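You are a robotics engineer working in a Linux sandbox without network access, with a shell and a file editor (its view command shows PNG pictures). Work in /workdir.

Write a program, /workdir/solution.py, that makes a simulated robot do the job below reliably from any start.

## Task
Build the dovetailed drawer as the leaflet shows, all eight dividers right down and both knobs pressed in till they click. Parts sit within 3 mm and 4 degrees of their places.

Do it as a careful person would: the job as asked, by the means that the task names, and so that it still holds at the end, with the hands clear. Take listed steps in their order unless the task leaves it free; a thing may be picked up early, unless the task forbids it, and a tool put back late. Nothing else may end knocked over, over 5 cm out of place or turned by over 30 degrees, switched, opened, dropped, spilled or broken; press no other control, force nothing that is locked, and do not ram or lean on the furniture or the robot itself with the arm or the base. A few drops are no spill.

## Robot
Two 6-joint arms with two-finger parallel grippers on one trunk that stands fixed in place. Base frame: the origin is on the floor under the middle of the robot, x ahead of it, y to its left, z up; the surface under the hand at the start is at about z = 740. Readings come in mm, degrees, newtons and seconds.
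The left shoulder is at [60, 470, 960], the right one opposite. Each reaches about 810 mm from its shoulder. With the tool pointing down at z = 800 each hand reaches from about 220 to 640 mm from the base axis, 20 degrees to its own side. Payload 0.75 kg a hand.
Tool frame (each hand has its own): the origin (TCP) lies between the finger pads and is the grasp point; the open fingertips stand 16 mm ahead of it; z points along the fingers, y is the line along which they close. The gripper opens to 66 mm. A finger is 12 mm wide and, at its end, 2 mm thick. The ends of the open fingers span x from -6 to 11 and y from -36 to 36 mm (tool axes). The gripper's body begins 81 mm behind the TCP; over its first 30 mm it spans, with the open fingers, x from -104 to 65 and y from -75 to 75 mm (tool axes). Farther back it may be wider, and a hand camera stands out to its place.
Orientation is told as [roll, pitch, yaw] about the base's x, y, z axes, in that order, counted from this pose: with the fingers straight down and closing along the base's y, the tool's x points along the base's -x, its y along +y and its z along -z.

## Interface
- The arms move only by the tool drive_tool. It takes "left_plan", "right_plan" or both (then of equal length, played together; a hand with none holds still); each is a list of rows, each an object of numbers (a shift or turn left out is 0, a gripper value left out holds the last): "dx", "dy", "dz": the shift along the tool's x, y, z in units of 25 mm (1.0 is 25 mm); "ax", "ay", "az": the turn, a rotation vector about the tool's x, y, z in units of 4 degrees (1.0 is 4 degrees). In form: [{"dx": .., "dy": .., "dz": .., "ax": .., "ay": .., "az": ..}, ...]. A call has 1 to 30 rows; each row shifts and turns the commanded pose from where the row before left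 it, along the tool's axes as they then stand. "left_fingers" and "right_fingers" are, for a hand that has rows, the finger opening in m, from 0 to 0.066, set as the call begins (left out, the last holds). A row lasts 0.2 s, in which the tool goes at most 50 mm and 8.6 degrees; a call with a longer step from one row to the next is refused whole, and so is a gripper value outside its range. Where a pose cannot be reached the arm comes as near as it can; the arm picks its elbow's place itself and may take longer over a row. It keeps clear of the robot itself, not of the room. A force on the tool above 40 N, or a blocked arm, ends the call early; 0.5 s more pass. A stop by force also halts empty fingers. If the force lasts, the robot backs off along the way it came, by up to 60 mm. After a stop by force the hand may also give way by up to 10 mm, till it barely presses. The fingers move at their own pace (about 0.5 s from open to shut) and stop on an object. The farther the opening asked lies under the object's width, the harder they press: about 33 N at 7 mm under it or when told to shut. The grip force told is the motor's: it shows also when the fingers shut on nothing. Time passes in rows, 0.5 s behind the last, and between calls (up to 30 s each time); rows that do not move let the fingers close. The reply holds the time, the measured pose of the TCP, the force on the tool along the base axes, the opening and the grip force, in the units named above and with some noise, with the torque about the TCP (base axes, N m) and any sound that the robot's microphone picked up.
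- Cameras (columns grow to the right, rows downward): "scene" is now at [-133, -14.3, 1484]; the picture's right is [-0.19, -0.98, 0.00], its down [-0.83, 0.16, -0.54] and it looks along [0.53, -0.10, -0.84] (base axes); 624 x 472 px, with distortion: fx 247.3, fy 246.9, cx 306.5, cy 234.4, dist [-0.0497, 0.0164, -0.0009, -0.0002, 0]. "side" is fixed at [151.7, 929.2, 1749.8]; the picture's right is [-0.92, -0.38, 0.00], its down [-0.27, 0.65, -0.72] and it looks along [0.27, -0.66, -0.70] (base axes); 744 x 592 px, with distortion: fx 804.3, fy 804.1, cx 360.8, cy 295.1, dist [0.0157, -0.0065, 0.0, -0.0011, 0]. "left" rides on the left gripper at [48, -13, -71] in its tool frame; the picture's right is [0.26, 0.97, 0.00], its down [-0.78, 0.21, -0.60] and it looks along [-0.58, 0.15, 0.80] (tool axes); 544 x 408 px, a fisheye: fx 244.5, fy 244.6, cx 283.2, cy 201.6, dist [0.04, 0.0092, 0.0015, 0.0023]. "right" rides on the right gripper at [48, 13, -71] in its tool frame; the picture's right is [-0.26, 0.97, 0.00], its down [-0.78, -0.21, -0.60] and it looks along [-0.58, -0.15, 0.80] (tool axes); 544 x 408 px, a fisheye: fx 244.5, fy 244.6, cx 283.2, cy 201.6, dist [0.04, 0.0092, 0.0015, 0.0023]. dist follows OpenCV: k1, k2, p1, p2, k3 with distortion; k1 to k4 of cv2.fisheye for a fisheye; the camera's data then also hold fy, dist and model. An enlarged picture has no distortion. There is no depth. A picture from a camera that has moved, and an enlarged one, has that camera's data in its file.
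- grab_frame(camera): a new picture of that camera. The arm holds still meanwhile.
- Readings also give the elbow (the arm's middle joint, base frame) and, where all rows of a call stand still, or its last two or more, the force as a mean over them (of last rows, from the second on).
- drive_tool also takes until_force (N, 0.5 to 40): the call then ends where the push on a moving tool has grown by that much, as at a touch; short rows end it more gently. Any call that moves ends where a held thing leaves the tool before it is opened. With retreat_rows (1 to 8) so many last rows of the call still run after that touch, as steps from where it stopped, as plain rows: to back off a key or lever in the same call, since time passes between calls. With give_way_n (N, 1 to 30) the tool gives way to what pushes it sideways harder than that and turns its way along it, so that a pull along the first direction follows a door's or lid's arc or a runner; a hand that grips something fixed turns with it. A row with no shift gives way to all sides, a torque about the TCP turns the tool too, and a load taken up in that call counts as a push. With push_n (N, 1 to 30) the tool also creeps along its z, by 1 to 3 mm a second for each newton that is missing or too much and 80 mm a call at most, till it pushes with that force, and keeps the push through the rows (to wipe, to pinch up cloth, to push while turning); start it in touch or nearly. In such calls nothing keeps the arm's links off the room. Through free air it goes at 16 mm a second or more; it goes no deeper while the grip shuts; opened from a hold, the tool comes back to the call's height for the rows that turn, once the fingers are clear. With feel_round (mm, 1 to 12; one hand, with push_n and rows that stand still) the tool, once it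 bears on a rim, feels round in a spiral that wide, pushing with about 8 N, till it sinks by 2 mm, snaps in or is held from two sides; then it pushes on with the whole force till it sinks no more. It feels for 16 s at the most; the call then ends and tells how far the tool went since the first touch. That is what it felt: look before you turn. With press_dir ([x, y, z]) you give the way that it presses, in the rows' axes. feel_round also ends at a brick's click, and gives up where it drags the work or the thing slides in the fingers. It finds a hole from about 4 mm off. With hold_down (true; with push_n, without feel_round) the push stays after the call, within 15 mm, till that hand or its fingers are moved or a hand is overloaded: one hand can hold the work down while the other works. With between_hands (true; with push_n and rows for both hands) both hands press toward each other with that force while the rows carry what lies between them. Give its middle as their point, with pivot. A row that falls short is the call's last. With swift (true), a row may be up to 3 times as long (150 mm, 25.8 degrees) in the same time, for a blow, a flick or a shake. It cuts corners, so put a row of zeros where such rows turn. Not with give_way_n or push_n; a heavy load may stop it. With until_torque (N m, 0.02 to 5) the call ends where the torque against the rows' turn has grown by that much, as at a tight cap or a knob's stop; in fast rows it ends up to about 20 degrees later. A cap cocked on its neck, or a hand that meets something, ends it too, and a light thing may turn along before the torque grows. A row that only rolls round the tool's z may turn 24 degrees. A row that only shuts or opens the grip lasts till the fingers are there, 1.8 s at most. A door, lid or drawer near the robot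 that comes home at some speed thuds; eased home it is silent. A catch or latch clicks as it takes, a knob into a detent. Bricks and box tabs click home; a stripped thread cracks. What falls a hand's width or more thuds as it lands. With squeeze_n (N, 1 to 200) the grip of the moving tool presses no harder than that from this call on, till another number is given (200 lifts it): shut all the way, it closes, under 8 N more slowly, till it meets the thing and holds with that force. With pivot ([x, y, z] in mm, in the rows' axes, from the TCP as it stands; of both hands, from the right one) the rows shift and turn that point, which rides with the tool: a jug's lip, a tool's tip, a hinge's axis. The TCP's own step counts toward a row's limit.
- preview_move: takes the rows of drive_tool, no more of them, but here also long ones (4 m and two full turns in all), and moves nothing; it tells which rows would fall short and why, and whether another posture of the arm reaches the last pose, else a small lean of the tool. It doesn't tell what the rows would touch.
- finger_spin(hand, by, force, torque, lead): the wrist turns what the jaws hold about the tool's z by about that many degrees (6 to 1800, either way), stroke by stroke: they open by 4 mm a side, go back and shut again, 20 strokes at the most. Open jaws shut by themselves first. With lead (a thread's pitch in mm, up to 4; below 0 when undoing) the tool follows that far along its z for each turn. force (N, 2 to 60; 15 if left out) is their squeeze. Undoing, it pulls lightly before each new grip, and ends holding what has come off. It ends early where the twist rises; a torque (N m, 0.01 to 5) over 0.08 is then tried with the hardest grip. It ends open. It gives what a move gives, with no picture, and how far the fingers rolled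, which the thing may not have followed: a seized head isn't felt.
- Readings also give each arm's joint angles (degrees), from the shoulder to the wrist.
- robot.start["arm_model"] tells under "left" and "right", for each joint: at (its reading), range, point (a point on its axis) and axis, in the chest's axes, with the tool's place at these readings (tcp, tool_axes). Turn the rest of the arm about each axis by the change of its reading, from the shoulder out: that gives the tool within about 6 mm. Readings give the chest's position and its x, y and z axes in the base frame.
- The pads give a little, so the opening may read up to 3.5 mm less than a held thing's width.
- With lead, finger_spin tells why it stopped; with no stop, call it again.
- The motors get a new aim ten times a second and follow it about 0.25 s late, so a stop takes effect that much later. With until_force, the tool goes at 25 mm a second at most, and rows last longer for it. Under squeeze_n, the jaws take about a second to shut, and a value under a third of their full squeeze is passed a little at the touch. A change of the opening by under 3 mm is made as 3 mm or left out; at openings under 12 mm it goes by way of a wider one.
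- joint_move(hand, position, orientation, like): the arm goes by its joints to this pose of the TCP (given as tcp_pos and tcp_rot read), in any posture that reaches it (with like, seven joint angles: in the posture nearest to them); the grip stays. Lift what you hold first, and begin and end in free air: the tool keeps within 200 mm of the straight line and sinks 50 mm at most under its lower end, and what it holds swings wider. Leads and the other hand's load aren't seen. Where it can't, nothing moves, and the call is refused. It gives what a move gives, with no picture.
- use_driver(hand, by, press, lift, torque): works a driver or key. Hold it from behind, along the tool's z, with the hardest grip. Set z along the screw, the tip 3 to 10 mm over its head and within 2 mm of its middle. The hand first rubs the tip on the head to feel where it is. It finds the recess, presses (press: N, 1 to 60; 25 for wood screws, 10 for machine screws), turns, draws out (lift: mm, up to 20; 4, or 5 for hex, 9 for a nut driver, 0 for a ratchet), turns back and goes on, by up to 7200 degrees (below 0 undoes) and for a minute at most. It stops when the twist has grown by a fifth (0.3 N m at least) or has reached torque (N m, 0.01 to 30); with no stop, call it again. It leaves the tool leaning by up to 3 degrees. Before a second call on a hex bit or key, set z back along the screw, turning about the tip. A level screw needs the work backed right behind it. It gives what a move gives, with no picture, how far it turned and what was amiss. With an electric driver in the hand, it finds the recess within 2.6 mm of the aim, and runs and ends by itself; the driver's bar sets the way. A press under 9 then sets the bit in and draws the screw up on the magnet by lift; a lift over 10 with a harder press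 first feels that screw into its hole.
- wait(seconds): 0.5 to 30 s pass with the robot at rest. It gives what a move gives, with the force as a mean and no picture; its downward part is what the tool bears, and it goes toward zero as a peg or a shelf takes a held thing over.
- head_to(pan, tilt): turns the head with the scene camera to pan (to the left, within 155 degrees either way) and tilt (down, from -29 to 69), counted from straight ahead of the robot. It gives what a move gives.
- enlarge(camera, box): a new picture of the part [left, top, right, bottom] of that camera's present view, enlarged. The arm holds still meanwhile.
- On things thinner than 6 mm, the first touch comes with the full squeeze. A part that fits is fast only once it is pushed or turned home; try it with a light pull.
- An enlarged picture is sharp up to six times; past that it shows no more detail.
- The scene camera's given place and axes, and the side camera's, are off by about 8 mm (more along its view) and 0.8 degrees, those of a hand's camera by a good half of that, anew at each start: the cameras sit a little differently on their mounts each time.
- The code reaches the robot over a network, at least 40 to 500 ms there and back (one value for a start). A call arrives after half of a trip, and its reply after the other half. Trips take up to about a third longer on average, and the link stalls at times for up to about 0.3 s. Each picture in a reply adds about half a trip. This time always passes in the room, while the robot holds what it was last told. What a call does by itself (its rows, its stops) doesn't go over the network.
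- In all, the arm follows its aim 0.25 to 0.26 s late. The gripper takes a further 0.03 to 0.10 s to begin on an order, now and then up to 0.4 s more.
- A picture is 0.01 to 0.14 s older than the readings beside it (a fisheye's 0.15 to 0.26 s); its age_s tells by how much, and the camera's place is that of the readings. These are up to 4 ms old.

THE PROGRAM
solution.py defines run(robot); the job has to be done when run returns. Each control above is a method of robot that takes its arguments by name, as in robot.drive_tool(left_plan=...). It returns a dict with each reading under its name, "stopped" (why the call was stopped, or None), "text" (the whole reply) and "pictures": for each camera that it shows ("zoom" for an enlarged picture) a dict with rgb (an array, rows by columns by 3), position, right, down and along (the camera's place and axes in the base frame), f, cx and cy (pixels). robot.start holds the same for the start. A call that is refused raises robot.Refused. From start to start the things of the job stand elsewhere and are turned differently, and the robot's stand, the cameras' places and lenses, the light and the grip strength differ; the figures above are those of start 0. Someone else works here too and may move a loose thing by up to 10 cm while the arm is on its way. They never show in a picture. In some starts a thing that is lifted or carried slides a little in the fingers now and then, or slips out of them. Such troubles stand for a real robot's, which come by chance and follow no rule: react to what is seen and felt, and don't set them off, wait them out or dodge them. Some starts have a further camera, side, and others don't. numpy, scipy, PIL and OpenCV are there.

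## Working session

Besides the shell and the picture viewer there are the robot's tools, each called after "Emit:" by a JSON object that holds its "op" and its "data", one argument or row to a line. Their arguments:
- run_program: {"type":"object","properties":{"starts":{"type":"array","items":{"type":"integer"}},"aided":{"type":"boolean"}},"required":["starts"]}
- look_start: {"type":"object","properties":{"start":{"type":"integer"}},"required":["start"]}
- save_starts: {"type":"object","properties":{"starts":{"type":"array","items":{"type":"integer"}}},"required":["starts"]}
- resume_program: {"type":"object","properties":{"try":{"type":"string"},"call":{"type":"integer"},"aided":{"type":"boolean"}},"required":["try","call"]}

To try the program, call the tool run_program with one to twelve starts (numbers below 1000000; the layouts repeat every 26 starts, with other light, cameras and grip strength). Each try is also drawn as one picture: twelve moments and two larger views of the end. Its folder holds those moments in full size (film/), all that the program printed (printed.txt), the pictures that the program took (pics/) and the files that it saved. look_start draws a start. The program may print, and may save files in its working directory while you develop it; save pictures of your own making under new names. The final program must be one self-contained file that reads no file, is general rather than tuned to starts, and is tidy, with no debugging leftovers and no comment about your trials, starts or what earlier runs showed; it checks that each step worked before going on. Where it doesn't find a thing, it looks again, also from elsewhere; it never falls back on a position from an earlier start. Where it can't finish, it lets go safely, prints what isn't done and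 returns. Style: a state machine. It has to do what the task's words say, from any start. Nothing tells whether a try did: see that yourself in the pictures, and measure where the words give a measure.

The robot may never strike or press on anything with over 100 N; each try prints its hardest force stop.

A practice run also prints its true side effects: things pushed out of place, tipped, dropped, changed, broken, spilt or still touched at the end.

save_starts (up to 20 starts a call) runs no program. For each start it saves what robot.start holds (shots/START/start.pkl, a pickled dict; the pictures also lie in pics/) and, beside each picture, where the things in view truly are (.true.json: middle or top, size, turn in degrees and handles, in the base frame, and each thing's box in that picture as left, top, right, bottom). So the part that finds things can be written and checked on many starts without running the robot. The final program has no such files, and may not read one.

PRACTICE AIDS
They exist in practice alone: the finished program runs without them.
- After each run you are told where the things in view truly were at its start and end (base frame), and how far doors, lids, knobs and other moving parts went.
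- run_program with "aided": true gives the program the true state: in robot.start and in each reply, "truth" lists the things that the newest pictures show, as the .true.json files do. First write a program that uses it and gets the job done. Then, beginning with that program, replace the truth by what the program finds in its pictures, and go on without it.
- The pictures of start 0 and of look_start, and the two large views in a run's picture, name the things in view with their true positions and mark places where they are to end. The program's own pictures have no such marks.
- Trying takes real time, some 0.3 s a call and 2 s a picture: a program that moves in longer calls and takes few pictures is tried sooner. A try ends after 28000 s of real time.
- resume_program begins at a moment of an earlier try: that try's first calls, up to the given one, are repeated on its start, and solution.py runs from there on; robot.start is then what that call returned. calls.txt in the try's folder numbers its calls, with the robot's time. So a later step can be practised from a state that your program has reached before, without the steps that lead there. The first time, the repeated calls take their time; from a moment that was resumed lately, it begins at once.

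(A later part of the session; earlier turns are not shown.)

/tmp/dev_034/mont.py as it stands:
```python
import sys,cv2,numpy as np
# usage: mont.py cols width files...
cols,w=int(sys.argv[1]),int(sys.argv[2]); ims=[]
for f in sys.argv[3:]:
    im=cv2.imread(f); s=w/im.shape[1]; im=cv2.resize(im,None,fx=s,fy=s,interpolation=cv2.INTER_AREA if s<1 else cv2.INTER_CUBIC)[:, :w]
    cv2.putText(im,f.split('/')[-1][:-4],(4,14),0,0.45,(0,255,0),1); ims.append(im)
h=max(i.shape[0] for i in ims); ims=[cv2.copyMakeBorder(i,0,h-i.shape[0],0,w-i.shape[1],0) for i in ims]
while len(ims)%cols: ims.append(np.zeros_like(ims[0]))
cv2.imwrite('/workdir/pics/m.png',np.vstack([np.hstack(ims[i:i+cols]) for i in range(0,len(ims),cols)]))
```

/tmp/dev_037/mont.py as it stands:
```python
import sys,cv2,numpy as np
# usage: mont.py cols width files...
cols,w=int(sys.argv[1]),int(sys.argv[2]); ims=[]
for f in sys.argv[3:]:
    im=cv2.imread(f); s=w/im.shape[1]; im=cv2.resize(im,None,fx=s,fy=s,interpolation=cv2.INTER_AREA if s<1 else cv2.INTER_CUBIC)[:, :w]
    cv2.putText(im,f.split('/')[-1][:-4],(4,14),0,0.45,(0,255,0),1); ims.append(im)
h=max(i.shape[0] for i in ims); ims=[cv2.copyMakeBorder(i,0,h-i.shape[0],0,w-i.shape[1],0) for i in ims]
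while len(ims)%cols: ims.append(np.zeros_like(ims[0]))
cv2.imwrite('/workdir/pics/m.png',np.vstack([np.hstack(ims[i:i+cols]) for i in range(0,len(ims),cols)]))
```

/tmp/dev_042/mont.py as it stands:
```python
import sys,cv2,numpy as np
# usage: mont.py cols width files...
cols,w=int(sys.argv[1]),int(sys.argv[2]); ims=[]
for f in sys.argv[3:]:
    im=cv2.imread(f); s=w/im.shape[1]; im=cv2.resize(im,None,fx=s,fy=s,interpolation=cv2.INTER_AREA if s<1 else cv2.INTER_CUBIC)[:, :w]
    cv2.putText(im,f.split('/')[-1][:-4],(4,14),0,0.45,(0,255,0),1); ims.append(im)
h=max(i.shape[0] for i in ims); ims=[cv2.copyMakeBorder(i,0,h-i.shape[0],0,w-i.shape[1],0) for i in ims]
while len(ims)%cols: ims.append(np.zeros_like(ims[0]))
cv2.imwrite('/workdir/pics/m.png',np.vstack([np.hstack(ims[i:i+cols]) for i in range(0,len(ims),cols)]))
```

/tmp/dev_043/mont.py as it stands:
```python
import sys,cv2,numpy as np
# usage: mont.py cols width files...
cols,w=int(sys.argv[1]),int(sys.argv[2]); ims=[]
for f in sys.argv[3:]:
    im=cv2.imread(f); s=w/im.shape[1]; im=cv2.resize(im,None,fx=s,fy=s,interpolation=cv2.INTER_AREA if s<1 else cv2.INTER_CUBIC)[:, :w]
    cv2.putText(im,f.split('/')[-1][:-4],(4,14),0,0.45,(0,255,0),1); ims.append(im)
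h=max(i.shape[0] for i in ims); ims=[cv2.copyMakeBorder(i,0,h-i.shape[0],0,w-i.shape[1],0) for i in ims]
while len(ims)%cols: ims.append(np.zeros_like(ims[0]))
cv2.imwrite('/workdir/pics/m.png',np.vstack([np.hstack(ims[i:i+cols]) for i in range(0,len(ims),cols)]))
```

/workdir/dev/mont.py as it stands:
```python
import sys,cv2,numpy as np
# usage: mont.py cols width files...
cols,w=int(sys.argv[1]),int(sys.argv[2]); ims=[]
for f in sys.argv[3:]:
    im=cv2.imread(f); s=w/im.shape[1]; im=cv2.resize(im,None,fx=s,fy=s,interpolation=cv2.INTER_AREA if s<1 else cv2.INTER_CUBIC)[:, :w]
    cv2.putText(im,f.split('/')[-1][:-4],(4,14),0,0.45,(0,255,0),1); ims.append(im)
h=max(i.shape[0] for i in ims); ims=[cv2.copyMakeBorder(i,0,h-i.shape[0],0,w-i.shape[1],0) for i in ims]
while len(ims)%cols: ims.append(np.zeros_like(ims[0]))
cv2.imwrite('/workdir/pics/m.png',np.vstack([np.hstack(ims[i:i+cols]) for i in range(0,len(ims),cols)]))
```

Emit:
{"op": "run_program", "data": {
  "starts": [80,88,90,94,97,102,84,99]
}}

```text
start 80: the program ran to its end; ended at 1285 s after 716 calls; force stops 0; side effects: none; picture: runs/044_start80/film.png
truly, at the start (base frame, mm): oak drawer bottom middle [516.0, -18.0, 745.0], turned -25.0 degrees; dovetailed side middle [486.0, 144.0, 768.0], turned -85.0 degrees; dovetailed side middle [556.0, -177.0, 768.0], turned 102.0 degrees; ash back board middle [538.0, 375.0, 768.0], turned -2.0 degrees; walnut face board middle [524.0, -502.0, 768.0], turned 172.0 degrees; long divider middle [447.0, 300.0, 767.0], turned -8.0 degrees; long divider middle [442.0, 265.0, 767.0], turned -8.0 degrees; long divider middle [437.0, 230.0, 767.0], turned -8.0 degrees; short divider middle [485.0, -269.0, 767.0], turned 12.0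 degrees; short divider middle [492.0, -303.0, 767.0], turned 12.0 degrees; short divider middle [499.0, -338.0, 767.0], turned 12.0 degrees; short divider middle [506.0, -372.0, 767.0], turned 12.0 degrees; short divider middle [513.0, -406.0, 767.0], turned 12.0 degrees; turned knob middle [770.0, -309.0, 760.0], turned -88.0 degrees; turned knob middle [772.0, -369.0, 760.0], turned -88.0 degrees; narrow grooved holder middle [442.0, 265.0, 749.0], turned -98.0 degrees
truly, at the end (base frame, mm): oak drawer bottom middle [378.0, -23.0, 745.0], turned -6.0 degrees; dovetailed side middle [257.0, -11.0, 768.0], turned -6.0 degrees; dovetailed side middle [498.0, -35.0, 768.0], turned 175.0 degrees; ash back board middle [386.0, 62.0, 768.0], turned 174.0 degrees; walnut face board middle [370.0, -107.0, 768.0], turned -6.0 degrees; long divider middle [381.0, 16.0, 770.0], turned -6.0 degrees; long divider middle [377.0, -23.0, 770.0], turned -6.0 degrees; long divider middle [374.0, -62.0, 770.0], turned -6.0 degrees; short divider middle [456.0, -31.0, 770.0], turned 85.0 degrees; short divider middle [416.0, -27.0, 770.0], turned 85.0 degrees; short divider middle [377.0, -23.0, 770.0], turned 85.0 degrees; short divider middle [339.0, -19.0, 770.0], turned 85.0 degrees; short divider middle [299.0, -16.0, 770.0], turned 85.0 degrees; turned knob middle [310.0, -118.0, 768.0], turned -6.0 degrees; turned knob middle [427.0, -129.0, 768.0], turned -6.0 degrees; wide grooved holder middle [499.0, -338.0, 749.0], turned -78.0 degrees
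END real 1563 left 0 [('the near side', 1), ('short divider 1', 1)]

start 88: the program ran to its end; ended at 1475 s after 784 calls; force stops 0; side effects: none; picture: runs/044_start88/film.png
truly, at the start (base frame, mm): oak drawer bottom middle [415.0, -70.0, 745.0], turned -162.0 degrees; dovetailed side middle [509.0, 94.0, 768.0], turned -98.0 degrees; dovetailed side middle [606.0, -285.0, 768.0], turned 92.0 degrees; ash back board middle [396.0, 428.0, 768.0], turned 166.0 degrees; walnut face board middle [561.0, -554.0, 768.0], turned 175.0 degrees; long divider middle [428.0, 255.0, 767.0], turned -11.0 degrees; long divider middle [422.0, 221.0, 767.0], turned -11.0 degrees; long divider middle [416.0, 186.0, 767.0], turned -11.0 degrees; short divider middle [439.0, -324.0, 767.0], turned -7.0 degrees; short divider middle [434.0, -359.0, 767.0], turned -7.0 degrees; short divider middle [430.0, -394.0, 767.0], turned -7.0 degrees; short divider middle [426.0, -428.0, 767.0], turned -7.0 degrees; short divider middle [422.0, -463.0, 767.0], turned -7.0 degrees; turned knob middle [724.0, -384.0, 760.0], turned -126.0 degrees; turned knob middle [689.0, -432.0, 760.0], turned -126.0 degrees; narrow grooved holder middle [422.0, 221.0, 749.0], turned -101.0 degrees
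truly, at the end (base frame, mm): oak drawer bottom middle [373.0, -18.0, 745.0], turned -175.0 degrees; dovetailed side middle [494.0, -7.0, 768.0], turned -174.0 degrees; dovetailed side middle [253.0, -30.0, 768.0], turned 6.0 degrees; ash back board middle [365.0, 65.0, 768.0], turned -175.0 degrees; walnut face board middle [382.0, -104.0, 768.0], turned 6.0 degrees; long divider middle [369.0, 21.0, 770.0], turned 5.0 degrees; long divider middle [373.0, -18.0, 770.0], turned 5.0 degrees; long divider middle [377.0, -57.0, 770.0], turned 5.0 degrees; short divider middle [334.0, -22.0, 770.0], turned -84.0 degrees; short divider middle [294.0, -25.0, 770.0], turned -85.0 degrees; short divider middle [373.0, -18.0, 770.0], turned 96.0 degrees; short divider middle [412.0, -15.0, 770.0], turned 96.0 degrees; short divider middle [451.0, -11.0, 770.0], turned 96.0 degrees; turned knob middle [325.0, -126.0, 768.0], turned 6.0 degrees; turned knob middle [442.0, -114.0, 768.0], turned 6.0 degrees; wide grooved holder middle [430.0, -394.0, 749.0], turned -97.0 degrees
END real 1767 left 0 [('short divider 5', 1), ('short divider 4', 1), ('long divider 1', 1), ('the back', 1)]

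start 90: the program ran to its end; ended at 888 s after 385 calls; force stops 0; side effects: none; picture: runs/044_start90/film.png
truly, at the start (base frame, mm): oak drawer bottom middle [533.0, -14.0, 745.0], turned -163.0 degrees; dovetailed side middle [479.0, 146.0, 768.0], turned -74.0 degrees; dovetailed side middle [458.0, -166.0, 768.0], turned 85.0 degrees; ash back board middle [585.0, 432.0, 768.0], turned -177.0 degrees; walnut face board middle [502.0, -424.0, 768.0], turned -170.0 degrees; long divider middle [539.0, 330.0, 767.0], turned -8.0 degrees; long divider middle [534.0, 296.0, 767.0], turned -8.0 degrees; long divider middle [529.0, 261.0, 767.0], turned -8.0 degrees; short divider middle [445.0, -216.0, 767.0], turned 1.0 degrees; short divider middle [446.0, -251.0, 767.0], turned 1.0 degrees; short divider middle [447.0, -286.0, 767.0], turned 1.0 degrees; short divider middle [447.0, -321.0, 767.0], turned 1.0 degrees; short divider middle [448.0, -356.0, 767.0], turned 1.0 degrees; turned knob middle [728.0, -266.0, 760.0], turned -97.0 degrees; turned knob middle [721.0, -325.0, 760.0], turned -97.0 degrees; wide grooved holder middle [447.0, -286.0, 749.0], turned -89.0 degrees
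truly, at the end (base frame, mm): oak drawer bottom middle [374.0, -25.0, 745.0], turned 176.0 degrees; dovetailed side middle [254.0, -17.0, 768.0], turned -4.0 degrees; dovetailed side middle [496.0, -33.0, 768.0], turned 176.0 degrees; ash back board middle [380.0, 58.0, 768.0], turned 176.0 degrees; walnut face board middle [369.0, -109.0, 768.0], turned -4.0 degrees; long divider middle [539.0, 330.0, 767.0], turned -8.0 degrees; long divider middle [534.0, 296.0, 767.0], turned -8.0 degrees; long divider middle [529.0, 261.0, 767.0], turned -8.0 degrees; short divider middle [445.0, -216.0, 767.0], turned 1.0 degrees; short divider middle [446.0, -251.0, 767.0], turned 1.0 degrees; short divider middle [447.0, -286.0, 767.0], turned 1.0 degrees; short divider middle [447.0, -321.0, 767.0], turned 1.0 degrees; short divider middle [448.0, -356.0, 767.0], turned 1.0 degrees; turned knob middle [731.0, -263.0, 760.0], turned -99.0 degrees; turned knob middle [427.0, -129.0, 768.0], turned 176.0 degrees; knob cradle middle [725.0, -293.0, 746.0], turned -98.0 degrees
END real 807 left 9 [('the near side', 1), ('the face', 1), ('knob 1', 1), ('knob 2', 6)]

start 94: the program ran to its end; ended at 646 s after 310 calls; force stops 0; side effects: none; picture: runs/044_start94/film.png
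truly, at the start (base frame, mm): oak drawer bottom middle [492.0, 3.0, 745.0], turned -11.0 degrees; dovetailed side middle [524.0, 152.0, 768.0], turned -90.0 degrees; dovetailed side middle [439.0, -162.0, 768.0], turned 87.0 degrees; ash back board middle [653.0, 431.0, 768.0], turned -177.0 degrees; walnut face board middle [615.0, -424.0, 768.0], turned -173.0 degrees; long divider middle [648.0, 350.0, 767.0], turned 0.0 degrees; long divider middle [648.0, 315.0, 767.0], turned 0.0 degrees; long divider middle [648.0, 280.0, 767.0], turned 0.0 degrees; short divider middle [545.0, -213.0, 767.0], turned 0.0 degrees; short divider middle [546.0, -248.0, 767.0], turned 0.0 degrees; short divider middle [546.0, -283.0, 767.0], turned 0.0 degrees; short divider middle [546.0, -318.0, 767.0], turned 0.0 degrees; short divider middle [547.0, -353.0, 767.0], turned 0.0 degrees; turned knob middle [715.0, -278.0, 760.0], turned -90.0 degrees; turned knob middle [715.0, -338.0, 760.0], turned -90.0 degrees; raised panel middle [315.0, 1030.0, 750.0], turned -90.0 degrees
truly, at the end (base frame, mm): oak drawer bottom middle [372.0, -34.0, 745.0], turned -6.0 degrees; dovetailed side middle [252.0, -21.0, 768.0], turned -6.0 degrees; dovetailed side middle [493.0, -46.0, 768.0], turned 174.0 degrees; ash back board middle [381.0, 49.0, 768.0], turned 174.0 degrees; walnut face board middle [364.0, -118.0, 768.0], turned -6.0 degrees; long divider middle [648.0, 350.0, 767.0], turned 0.0 degrees; long divider middle [648.0, 315.0, 767.0], turned 0.0 degrees; long divider middle [648.0, 280.0, 767.0], turned 0.0 degrees; short divider middle [545.0, -213.0, 767.0], turned 0.0 degrees; short divider middle [546.0, -248.0, 767.0], turned 0.0 degrees; short divider middle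 [546.0, -283.0, 767.0], turned 0.0 degrees; short divider middle [546.0, -318.0, 767.0], turned 0.0 degrees; short divider middle [547.0, -353.0, 767.0], turned 0.0 degrees; turned knob middle [712.0, -279.0, 760.0], turned -90.0 degrees; turned knob middle [421.0, -140.0, 768.0], turned -6.0 degrees; knob cradle middle [712.0, -309.0, 746.0], turned -90.0 degrees
END real 609 left 9 [('knob 2', 6)]

start 97: the program ran to its end; ended at 1412 s after 769 calls; force stops 0; side effects: none; picture: runs/044_start97/film.png
truly, at the start (base frame, mm): oak drawer bottom middle [528.0, 86.0, 745.0], turned 32.0 degrees; dovetailed side middle [561.0, 253.0, 768.0], turned -92.0 degrees; dovetailed side middle [618.0, -152.0, 768.0], turned 89.0 degrees; ash back board middle [722.0, 470.0, 768.0], turned 175.0 degrees; walnut face board middle [548.0, -367.0, 768.0], turned 178.0 degrees; long divider middle [491.0, 366.0, 767.0], turned 1.0 degrees; long divider middle [491.0, 331.0, 767.0], turned 1.0 degrees; long divider middle [492.0, 296.0, 767.0], turned 1.0 degrees; short divider middle [382.0, -106.0, 767.0], turned 6.0 degrees; short divider middle [386.0, -141.0, 767.0], turned 6.0 degrees; short divider middle [390.0, -176.0, 767.0], turned 6.0 degrees; short divider middle [394.0, -210.0, 767.0], turned 6.0 degrees; short divider middle [398.0, -245.0, 767.0], turned 6.0 degrees; turned knob middle [555.0, -244.0, 760.0], turned -90.0 degrees; turned knob middle [555.0, -304.0, 760.0], turned -90.0 degrees; wide grooved holder middle [390.0, -176.0, 749.0], turned -84.0 degrees
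truly, at the end (base frame, mm): oak drawer bottom middle [366.0, 69.0, 745.0], turned 12.0 degrees; dovetailed side middle [484.0, 94.0, 768.0], turned -168.0 degrees; dovetailed side middle [247.0, 45.0, 768.0], turned 12.0 degrees; ash back board middle [348.0, 153.0, 768.0], turned -168.0 degrees; walnut face board middle [383.0, -13.0, 768.0], turned 12.0 degrees; long divider middle [357.0, 107.0, 770.0], turned 12.0 degrees; long divider middle [365.0, 69.0, 770.0], turned 12.0 degrees; long divider middle [374.0, 31.0, 770.0], turned -168.0 degrees; short divider middle [288.0, 53.0, 770.0], turned -78.0 degrees; short divider middle [327.0, 61.0, 770.0], turned 102.0 degrees; short divider middle [366.0, 69.0, 770.0], turned -78.0 degrees; short divider middle [404.0, 77.0, 770.0], turned 102.0 degrees; short divider middle [443.0, 85.0, 770.0], turned 102.0 degrees; turned knob middle [329.0, -42.0, 768.0], turned 12.0 degrees; turned knob middle [444.0, -17.0, 768.0], turned 12.0 degrees; narrow grooved holder middle [491.0, 331.0, 749.0], turned -89.0 degrees
END real 1717 left 0 [('short divider 3', 1), ('short divider 2', 2), ('long divider 1', 1)]

start 102: the program ran to its end; ended at 1329 s after 544 calls; force stops 3, the hardest at 40 N; side effects: long holder is still touched; picture: runs/044_start102/film.png
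truly, at the start (base frame, mm): oak drawer bottom middle [520.0, 141.0, 745.0], turned 42.0 degrees; dovetailed side middle [512.0, 313.0, 768.0], turned -88.0 degrees; dovetailed side middle [413.0, -53.0, 768.0], turned 81.0 degrees; ash back board middle [531.0, 576.0, 768.0], turned 178.0 degrees; walnut face board middle [645.0, -313.0, 768.0], turned 170.0 degrees; long divider middle [571.0, 455.0, 767.0], turned -20.0 degrees; long divider middle [558.0, 422.0, 767.0], turned -20.0 degrees; long divider middle [546.0, 390.0, 767.0], turned -20.0 degrees; short divider middle [414.0, -127.0, 767.0], turned -3.0 degrees; short divider middle [413.0, -162.0, 767.0], turned -3.0 degrees; short divider middle [411.0, -197.0, 767.0], turned -3.0 degrees; short divider middle [410.0, -232.0, 767.0], turned -3.0 degrees; short divider middle [408.0, -267.0, 767.0], turned -3.0 degrees; turned knob middle [642.0, -48.0, 760.0], turned -94.0 degrees; turned knob middle [638.0, -108.0, 760.0], turned -94.0 degrees; narrow grooved holder middle [558.0, 422.0, 749.0], turned -110.0 degrees
truly, at the end (base frame, mm): oak drawer bottom middle [377.0, 70.0, 745.0], turned 5.0 degrees; dovetailed side middle [497.0, 82.0, 768.0], turned -175.0 degrees; dovetailed side middle [256.0, 59.0, 768.0], turned 6.0 degrees; ash back board middle [369.0, 154.0, 768.0], turned -175.0 degrees; walnut face board middle [385.0, -14.0, 768.0], turned 5.0 degrees; long divider middle [380.0, 31.0, 770.0], turned 5.0 degrees; long divider middle [377.0, 71.0, 770.0], turned 5.0 degrees; long divider middle [523.0, 339.0, 743.0], turned -25.0 degrees; short divider middle [414.0, -127.0, 767.0], turned -3.0 degrees; short divider middle [413.0, -162.0, 767.0], turned -3.0 degrees;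 short divider middle [411.0, -197.0, 767.0], turned -3.0 degrees; short divider middle [410.0, -232.0, 767.0], turned -3.0 degrees; short divider middle [408.0, -267.0, 767.0], turned -3.0 degrees; turned knob middle [328.0, -36.0, 768.0], turned 5.0 degrees; turned knob middle [445.0, -25.0, 768.0], turned 5.0 degrees; narrow grooved holder middle [566.0, 397.0, 749.0], turned -114.0 degrees
END real 1319 left 6 [('knob 2', 1), ('long divider 2', 1), ('long divider 3', 6)]

start 84: the program ran to its end; ended at 520 s after 222 calls; force stops 0; side effects: none; picture: runs/044_start84/film.png
truly, at the start (base frame, mm): oak drawer bottom middle [409.0, 55.0, 745.0], turned 51.0 degrees; dovetailed side middle [484.0, 240.0, 768.0], turned -94.0 degrees; dovetailed side middle [516.0, -124.0, 768.0], turned 93.0 degrees; ash back board middle [693.0, 521.0, 768.0], turned 7.0 degrees; walnut face board middle [637.0, -390.0, 768.0], turned 166.0 degrees; long divider middle [486.0, 416.0, 767.0], turned -6.0 degrees; long divider middle [482.0, 381.0, 767.0], turned -6.0 degrees; long divider middle [478.0, 346.0, 767.0], turned -6.0 degrees; short divider middle [492.0, -169.0, 767.0], turned -3.0 degrees; short divider middle [490.0, -204.0, 767.0], turned -3.0 degrees; short divider middle [488.0, -239.0, 767.0], turned -3.0 degrees; short divider middle [486.0, -274.0, 767.0], turned -3.0 degrees; short divider middle [484.0, -308.0, 767.0], turned -3.0 degrees; turned knob middle [716.0, -211.0, 760.0], turned -51.0 degrees; turned knob middle [753.0, -258.0, 760.0], turned -51.0 degrees; narrow grooved holder middle [482.0, 381.0, 749.0], turned -96.0 degrees
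truly, at the end (base frame, mm): oak drawer bottom middle [385.0, 18.0, 745.0], turned 8.0 degrees; dovetailed side middle [505.0, 35.0, 768.0], turned -172.0 degrees; dovetailed side middle [265.0, 1.0, 768.0], turned 8.0 degrees; ash back board middle [690.0, 538.0, 768.0], turned 10.0 degrees; walnut face board middle [637.0, -390.0, 768.0], turned 166.0 degrees; long divider middle [486.0, 416.0, 767.0], turned -6.0 degrees; long divider middle [482.0, 381.0, 767.0], turned -6.0 degrees; long divider middle [478.0, 346.0, 767.0], turned -6.0 degrees; short divider middle [492.0, -169.0, 767.0], turned -3.0 degrees; short divider middle [490.0, -204.0, 767.0], turned -3.0 degrees; short divider middle [488.0, -239.0, 767.0], turned -3.0 degrees; short divider middle [486.0, -274.0, 767.0], turned -3.0 degrees; short divider middle [484.0, -308.0, 767.0], turned -3.0 degrees; turned knob middle [716.0, -211.0, 760.0], turned -51.0 degrees; turned knob middle [753.0, -258.0, 760.0], turned -51.0 degrees; mug middle [800.0, 950.0, 787.0], turned 50.0 degrees
END real 507 left 12 [('the near side', 1), ('the back', 6)]

start 99: the program ran to its end; ended at 1520 s after 762 calls; force stops 0; side effects: drawer cross1 is still touched; drawer cross2 is still touched; picture: runs/044_start99/film.png
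truly, at the start (base frame, mm): oak drawer bottom middle [600.0, 69.0, 745.0], turned -59.0 degrees; dovetailed side middle [569.0, 248.0, 768.0], turned -93.0 degrees; dovetailed side middle [575.0, -112.0, 768.0], turned 89.0 degrees; ash back board middle [468.0, 484.0, 768.0], turned -9.0 degrees; walnut face board middle [458.0, -342.0, 768.0], turned 180.0 degrees; long divider middle [590.0, 377.0, 767.0], turned -3.0 degrees; long divider middle [588.0, 342.0, 767.0], turned -3.0 degrees; long divider middle [586.0, 307.0, 767.0], turned -3.0 degrees; short divider middle [516.0, -154.0, 767.0], turned -1.0 degrees; short divider middle [515.0, -189.0, 767.0], turned -1.0 degrees; short divider middle [515.0, -224.0, 767.0], turned -1.0 degrees; short divider middle [514.0, -259.0, 767.0], turned -1.0 degrees; short divider middle [514.0, -294.0, 767.0], turned -1.0 degrees; turned knob middle [728.0, -217.0, 760.0], turned -90.0 degrees; turned knob middle [728.0, -277.0, 760.0], turned -90.0 degrees; narrow grooved holder middle [588.0, 342.0, 749.0], turned -93.0 degrees
truly, at the end (base frame, mm): oak drawer bottom middle [364.0, 16.0, 745.0], turned 1.0 degrees; dovetailed side middle [243.0, 14.0, 768.0], turned 1.0 degrees; dovetailed side middle [485.0, 18.0, 768.0], turned -179.0 degrees; ash back board middle [363.0, 101.0, 768.0], turned -179.0 degrees; walnut face board middle [365.0, -70.0, 768.0], turned 1.0 degrees; long divider middle [365.0, -23.0, 770.0], turned 1.0 degrees; long divider middle [364.0, 16.0, 770.0], turned 1.0 degrees; long divider middle [363.0, 55.0, 770.0], turned -179.0 degrees; short divider middle [443.0, 17.0, 770.0], turned 91.0 degrees; short divider middle [514.0, -204.0, 767.0], turned 1.0 degrees; short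 divider middle [515.0, -226.0, 761.0], turned 0.0 degrees; short divider middle [364.0, 15.0, 770.0], turned 91.0 degrees; short divider middle [403.0, 17.0, 770.0], turned -89.0 degrees; turned knob middle [307.0, -87.0, 768.0], turned 1.0 degrees; turned knob middle [425.0, -85.0, 768.0], turned 1.0 degrees; wide grooved holder middle [515.0, -238.0, 749.0], turned -89.0 degrees
END real 1685 left 2 [('long divider 1', 1), ('long divider 3', 1), ('short divider 4', 6)]
```

```bash
cd /workdir; for d in runs/044_start*; do echo "== $d"; grep -n "DROP\|fallen\|^the \|^knob\|^long\|^short\|Error\|Not done\|Not sure\|-> press\|-> retake\|\] hand_over\|\] stop_over" $d/log.txt | grep -v "on purpose" | cut -c1-105 | head -42; done
```

```text
== runs/044_start102
245:   DROP knob 2 h 27 [ 0.6  1.0  2.2] [-0.0  0.0  0.0]
254:   fallen knob 0.51 [646.1 -47.1 761.2] [-2.1  0.2 -0.3]
257:   fallen knob 0.55 [647.3 -46.9 760.3] [  0.2  -0.7 165.6]
390:long divider 2: one end stands on the rim
447:   DROP long divider 3 h 41 [ 10.2   0.4   3.1] [-0.0 -0.0 -0.0]
456:   fallen long 0.71 [ 529.9  356.6  744.4] [-20.7   0.2  89.1]
459:   fallen long 0.74 [ 531.1  357.2  743.0] [-20.9   0.1  89.1]
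471:long divider 3: the fingers have missed it
479:   fallen long 0.62 [ 523.7  348.8  746.6] [-23.6   0.7  88.4]
482:   fallen long 0.70 [ 526.9  350.4  743.2] [-23.9   0.1  89.0]
496:long divider 3: the left arm was stopped: stopped in row 7 (left hand): the force on the tool passed 
508:   fallen long 0.64 [ 524.2  349.0  746.1] [-23.6   0.6  89.0]
512:   fallen long 0.69 [ 527.7  350.9  742.3] [-24.1  -0.1  89.5]
531:long divider 3: the fingers have missed it
543:   fallen long 0.60 [ 514.2  336.3  751.8] [-23.5   1.4  88.5]
547:   fallen long 0.67 [ 521.4  340.2  743.8] [-24.5   0.4  89.1]
565:long divider 3: the left arm was stopped: stopped in row 7 (left hand): the force on the tool passed 
577:   fallen long 0.57 [ 516.1  337.5  750.3] [-23.5   1.4  87.2]
581:   fallen long 0.70 [ 522.4  340.6  743.1] [-24.6   0.3  88.4]
599:long divider 3: the left arm was stopped: stopped in row 7 (left hand): the force on the tool passed 
== runs/044_start80
75:   DROP the near side h 70 [ 8.2  3.0  2.8] [-5.5 16.9 -0.0]
84:   fallen side 0.79 [ 480.7  158.3  769.5] [-172.8   -0.0    0.3]
87:   fallen side 0.77 [ 481.7  158.6  768.5] [-172.8    0.1    0.2]
165:checked the back [-1.0 -0.6  1.4 -0.2  0.5 -0.0] [ 2.4  0.4]  -> press_down
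445:   DROP short divider 1 h 37 [ 10.2   1.9   3.3] [-0.0  0.0  0.0]
454:   fallen short 0.56 [ 481.0 -264.3  778.0] [-169.2   -2.0   14.6]
457:   fallen short 0.58 [ 489.3 -267.6  766.2] [-168.1    0.2   10.3]
== runs/044_start84
85:the near side: the right arm was stopped: stopped in row 17 (right hand): the held thing left the tool
92:   fallen side 0.54 [301.3  -6.3 804.2] [ -45.8   14.4 -153.2]
95:   fallen side 0.79 [331.4 -25.7 777.2] [-53.3  -0.6   0.2]
146:   DROP the back h 66 [12.1 -1.1  5.9] [  2.7  12.5   0.0]
155:   fallen back 0.33 [ 803.7  517.6  823.2] [ 90.5  -0.4 148.8]
158:   fallen back 0.51 [ 728.8  528.0  891.5] [  9.2  35.5 -84.4]
164:the back: the back is not where it should be (support 0.24)
172:   fallen back 0.58 [ 595.8  708.6  767.4] [-0.8 -0.7 43.7]
175:   fallen back 0.56 [ 570.8  729.9  775.5] [-0.2  0.1  7.8]
181:the back: the back is not where it should be (support 0.08)
189:   fallen back 0.65 [ 608.0  767.1  764.0] [  -1.8   -1.6 -133.7]
192:   fallen back 0.56 [ 582.9  753.8  748.6] [ -0.1   0.0 -45.7]
198:the back: the back is not where it should be (support 0.12)
206:   fallen back 0.73 [ 583.2  754.3  748.1] [  0.5   0.6 -46.9]
209:   fallen back 0.56 [ 582.9  727.2  778.5] [-0.2  0.0  9.8]
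215:the back: the back is not where it should be (support 0.07)
223:   fallen back 0.65 [ 572.0  746.8  783.4] [170.6   8.7 -46.9]
226:   fallen back 0.53 [ 557.4  753.8  747.8] [ 179.8    0.1 -125.5]
228:the back: no hand can take it
== runs/044_start88
132:the back: it stands on the tails
321:long divider 1: one end stands on the rim
612:   DROP short divider 4 h 36 [-5.5 -0.7 -0.3] [-0.0 -0.0 -0.0]
621:   fallen short 0.66 [ 428.9 -321.0  782.5] [ -7.4   2.4 -19.5]
624:   fallen short 0.68 [ 440.3 -323.6  766.9] [-6.5 -0.1 -7.2]
682:   DROP short divider 5 h 25 [ 1.0 -2.2 -2.0] [-0.0 -0.0  0.0]
691:   fallen short 0.71 [ 436.2 -341.7  762.1] [ -8.0  -0.0 -90.0]
694:   fallen short 0.74 [ 436.6 -342.0  761.4] [ -7.9  -0.0 -90.0]
707:[673] hand_over short divider 5 t=1266 real=1461
== runs/044_start90
84:the near side: it does not come down on the table
185:   DROP the face h 51 [13.0 -2.6  7.6] [-6.7 17.2  0.0]
194:   fallen face 0.69 [ 503.8 -416.1  761.4] [-163.1   -1.8   -0.1]
197:   fallen face 0.76 [ 501.4 -411.3  767.9] [-161.6   -0.1    0.1]
246:   DROP knob 1 h 65 [-1.7  3.4  6.2] [ 12.3  19.0   0.0]
255:   fallen knob 0.49 [ 728.2 -289.6  761.9] [-6.6  0.3 14.0]
258:   fallen knob 0.52 [ 729.6 -290.3  760.6] [ -7.6  -0.2 -28.0]
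303:knob 2: the knob is not where it should be (support 0.28)
313:knob 2: the knob is not where it should be (support 0.29)
320:   fallen knob 0.44 [ 732.2 -262.2  760.0] [-8.3 -0.1 -0.1]
323:   fallen knob 0.46 [ 731.9 -262.1  760.3] [-8.2 -0.1 -0.2]
329:knob 2: the knob is not where it should be (support 0.37)
337:   fallen knob 0.44 [ 731.9 -262.1  760.3] [-8.3 -0.1 -0.1]
340:   fallen knob 0.48 [ 731.8 -262.1  760.3] [  -8.6   -0.2 -161.6]
346:knob 2: the knob is not where it should be (support 0.41)
354:   fallen knob 0.49 [ 731.9 -262.2  760.3] [-8.5 -0.3  0.1]
357:   fallen knob 0.43 [ 732.0 -262.2  760.4] [-8.6 -0.6  0.1]
358:knob 2: the fallen knob is not to be seen
365:   fallen knob 0.45 [ 732.0 -262.0  760.4] [-8.5 -0.2  0.1]
368:   fallen knob 0.46 [ 731.7 -262.1  760.7] [-8.6 -0.4  0.1]
374:knob 2: the knob is not where it should be (support 0.40)
== runs/044_start94
251:   DROP knob 2 h 38 [-2.3 -1.1  1.4] [ 0.0  0.0 -0.0]
260:   fallen knob 0.50 [ 717.2 -273.4  759.5] [ 0.5 -0.1 -0.5]
263:   fallen knob 0.45 [ 715.1 -273.1  761.4] [  0.4  -1.2 -63.3]
264:knob 2: the fallen knob is not to be seen
271:   fallen knob 0.49 [ 717.2 -273.4  759.5] [ 0.4 -0.1 -0.4]
274:   fallen knob 0.45 [ 716.6 -273.3  760.0] [ 0.5 -0.2 -0.3]
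275:knob 2: the fallen knob is not to be seen
282:   fallen knob 0.50 [ 717.2 -273.4  759.5] [ 0.6 -0.3 -0.5]
285:   fallen knob 0.44 [ 717.1 -273.4  759.4] [ 0.3 -0.3 -0.5]
286:knob 2: the fallen knob is not to be seen
293:   fallen knob 0.49 [ 717.4 -273.3  759.5] [ 0.5 -0.1 -0.6]
296:   fallen knob 0.42 [ 717.1 -273.3  759.8] [ 0.3 -0.2 -0.7]
297:knob 2: the fallen knob is not to be seen
304:   fallen knob 0.47 [ 717.4 -273.5  759.5] [ 0.4 -0.1 -0.3]
307:   fallen knob 0.43 [ 716.6 -273.4  760.0] [ 0.7 -0.0 -0.3]
308:knob 2: the fallen knob is not to be seen
== runs/044_start97
75:[80] stop_over the near side t=160 real=150
316:long divider 1: one end stands on the rim
530:short divider 2: its end does not find the groove
549:short divider 2: its end does not find the groove
599:   DROP short divider 3 h 45 [ 2.2 -3.7 -4.5] [-12.5  -0.2   0.0]
608:   fallen short 0.67 [ 385.1 -182.1  776.6] [ 2.7 -0.7 -0.4]
611:   fallen short 0.70 [ 384.4 -181.9  777.5] [ 2.6 -0.1 -0.3]
== runs/044_start99
315:long divider 1: one end stands on the rim
412:   DROP long divider 3 h 71 [ 5.0 -4.2  9.1] [14.7 -4.9  0.0]
421:   fallen long 0.75 [ 604.8  257.5  740.9] [-175.4    0.2  -90.2]
424:   fallen long 0.77 [ 602.8  256.4  743.1] [-175.3   -0.0  -90.0]
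438:[453] hand_over long divider 3 t=830 real=797
454:[472] stop_over long divider 3 t=883 real=856
663:   DROP short divider 4 h 39 [-6.1  3.2  5.6] [-0.0  0.0 -0.0]
672:   fallen short 0.70 [ 514.1 -215.1  762.8] [ -0.7   0.2 -90.1]
675:   fallen short 0.69 [ 515.9 -215.6  760.7] [ -0.9   0.0 -90.6]
685:short divider 4: the fingers have missed it
693:   fallen short 0.58 [ 487.8 -209.2  792.3] [ -1.3   2.7 -87.4]
696:   fallen short 0.69 [ 516.2 -219.1  760.2] [ -0.6  -0.2 -89.9]
707:short divider 4: the fingers have missed it
715:   fallen short 0.68 [ 515.0 -220.8  761.1] [ -0.6  -0.1 -90.5]
718:   fallen short 0.73 [ 515.7 -220.8  760.3] [ -0.7  -0.2 -91.5]
729:short divider 4: the fingers have missed it
737:   fallen short 0.68 [ 514.1 -224.4  762.2] [ -0.1   0.1 -89.9]
740:   fallen short 0.67 [ 515.7 -224.5  760.5] [ -0.2  -0.0 -91.2]
750:short divider 4: the fingers have missed it
758:   fallen short 0.66 [ 515.4 -227.0  761.3] [  0.2   0.0 -90.1]
761:   fallen short 0.69 [ 516.2 -227.6  760.4] [  0.4  -0.1 -88.5]
771:short divider 4: the fingers have missed it
```

```bash
cd /workdir; ls runs/044_start{84,102,99,94}/F_*; python dev/mont.py 2 800 $(ls runs/044_start84/F_* | sed -n 2,3p) $(ls runs/044_start102/F_* | sed -n 2p) $(ls runs/044_start99/F_* | sed -n 2p) $(ls runs/044_start94/F_* | sed -n 1p) $(ls runs/044_start90/F_* | sed -n 3p); sed -n 460,472p runs/044_start102/log.txt | cut -c1-160; sed -n 676,686p runs/044_start99/log.txt | cut -c1-160
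```

```text
runs/044_start102/F_0274.jpg
runs/044_start102/F_0460.jpg
runs/044_start102/F_0480.jpg
runs/044_start102/F_0498.jpg
runs/044_start102/F_0518.jpg
runs/044_start102/F_0536.jpg
runs/044_start84/F_0105.jpg
runs/044_start84/F_0164.jpg
runs/044_start84/F_0178.jpg
runs/044_start84/F_0194.jpg
runs/044_start84/F_0208.jpg
runs/044_start84/F_0222.jpg
runs/044_start94/F_0274.jpg
runs/044_start94/F_0283.jpg
runs/044_start94/F_0292.jpg
runs/044_start94/F_0301.jpg
runs/044_start94/F_0310.jpg
runs/044_start99/F_0441.jpg
runs/044_start99/F_0669.jpg
runs/044_start99/F_0690.jpg
runs/044_start99/F_0712.jpg
runs/044_start99/F_0732.jpg
runs/044_start99/F_0753.jpg
[460] choose long divider 3 t=1077 real=1062
[460] reach long divider 3 t=1077 real=1064
  grasp left tilt 0 at 59 open 45/54 cost 58.4 drop 0 top False inner False unseen True
  move 461 l 12 miss [-0.6 -1.6  0.1  0.0 -0.1 -0.0] F [-18.0   3.0   0.0] w 45.6 
  look 462 corr [ 0.0  0.1  0.2 -0.2 -0.0  0.0] sup 0.85 0.88 part 0.81/481 pl 0.75 foc 0.75  3s
[464] take long divider 3 t=1088 real=1073
  move 465 l 5 miss [ 0.7  0.1  0.5 -0.1 -0.0 -0.2] F [ 5.0 -1.0  3.0] w 45.6 
  look 465 corr [ 0.1  0.3  0.0 -0.1  0.1 -0.0] sup 0.83 part 0.86/170 pl 0.74 foc 0.60  2s
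  move 467 l 10 miss [ 4.3 -0.4 16.8 -0.3 -1.2  0.5] F [-3.0  1.0 23.0] w 45.4 
  move 468 l 6 miss [ 4.3 -0.6 16.6  0.1 -1.4  0.0] F [-18.0   4.0  25.0] w 45.4 
  move 469 l 6 miss [ 4.1 -0.7 16.7 -0.0 -1.2 -0.5] F [-6.0  2.0 24.0] w 45.6 
long divider 3: the fingers have missed it
[470] recover long divider 3 t=1104 real=1086
[669] choose short divider 4 t=1251 real=1383
[669] reach short divider 4 t=1251 real=1384
  grasp right tilt 0 at -20 open 60/54 cost 41.5 drop 0 top False inner True unseen True
  move 671 r 34 miss [ 0.2  1.0  1.4  0.1 -0.4 -0.0] F [-10.0  -6.0   0.0] w 59.9 
  look 672 corr [ 0.3 -0.6 -0.4  0.0 -0.0  0.1] sup 0.77 0.68 part 0.75/289 pl 0.80 foc 0.80  3s
[674] take short divider 4 t=1266 real=1395
  move 675 r 4 miss [ 0.4 -0.5  1.7  0.2 -0.1  0.1] F [ 2.0  1.0  5.0] w 59.9 
  look 675 corr [-0.1  0.2 -0.0 -0.3  0.0  0.0] sup 0.75 part 0.71/139 pl 0.73 foc 0.60  2s
  move 677 r 10 miss [ 0.1  0.0  0.8  0.1  0.2 -0.2] F [ 1.0  2.0  3.0] w 59.9 
short divider 4: the fingers have missed it
[678] recover short divider 4 t=1279 real=1407
```

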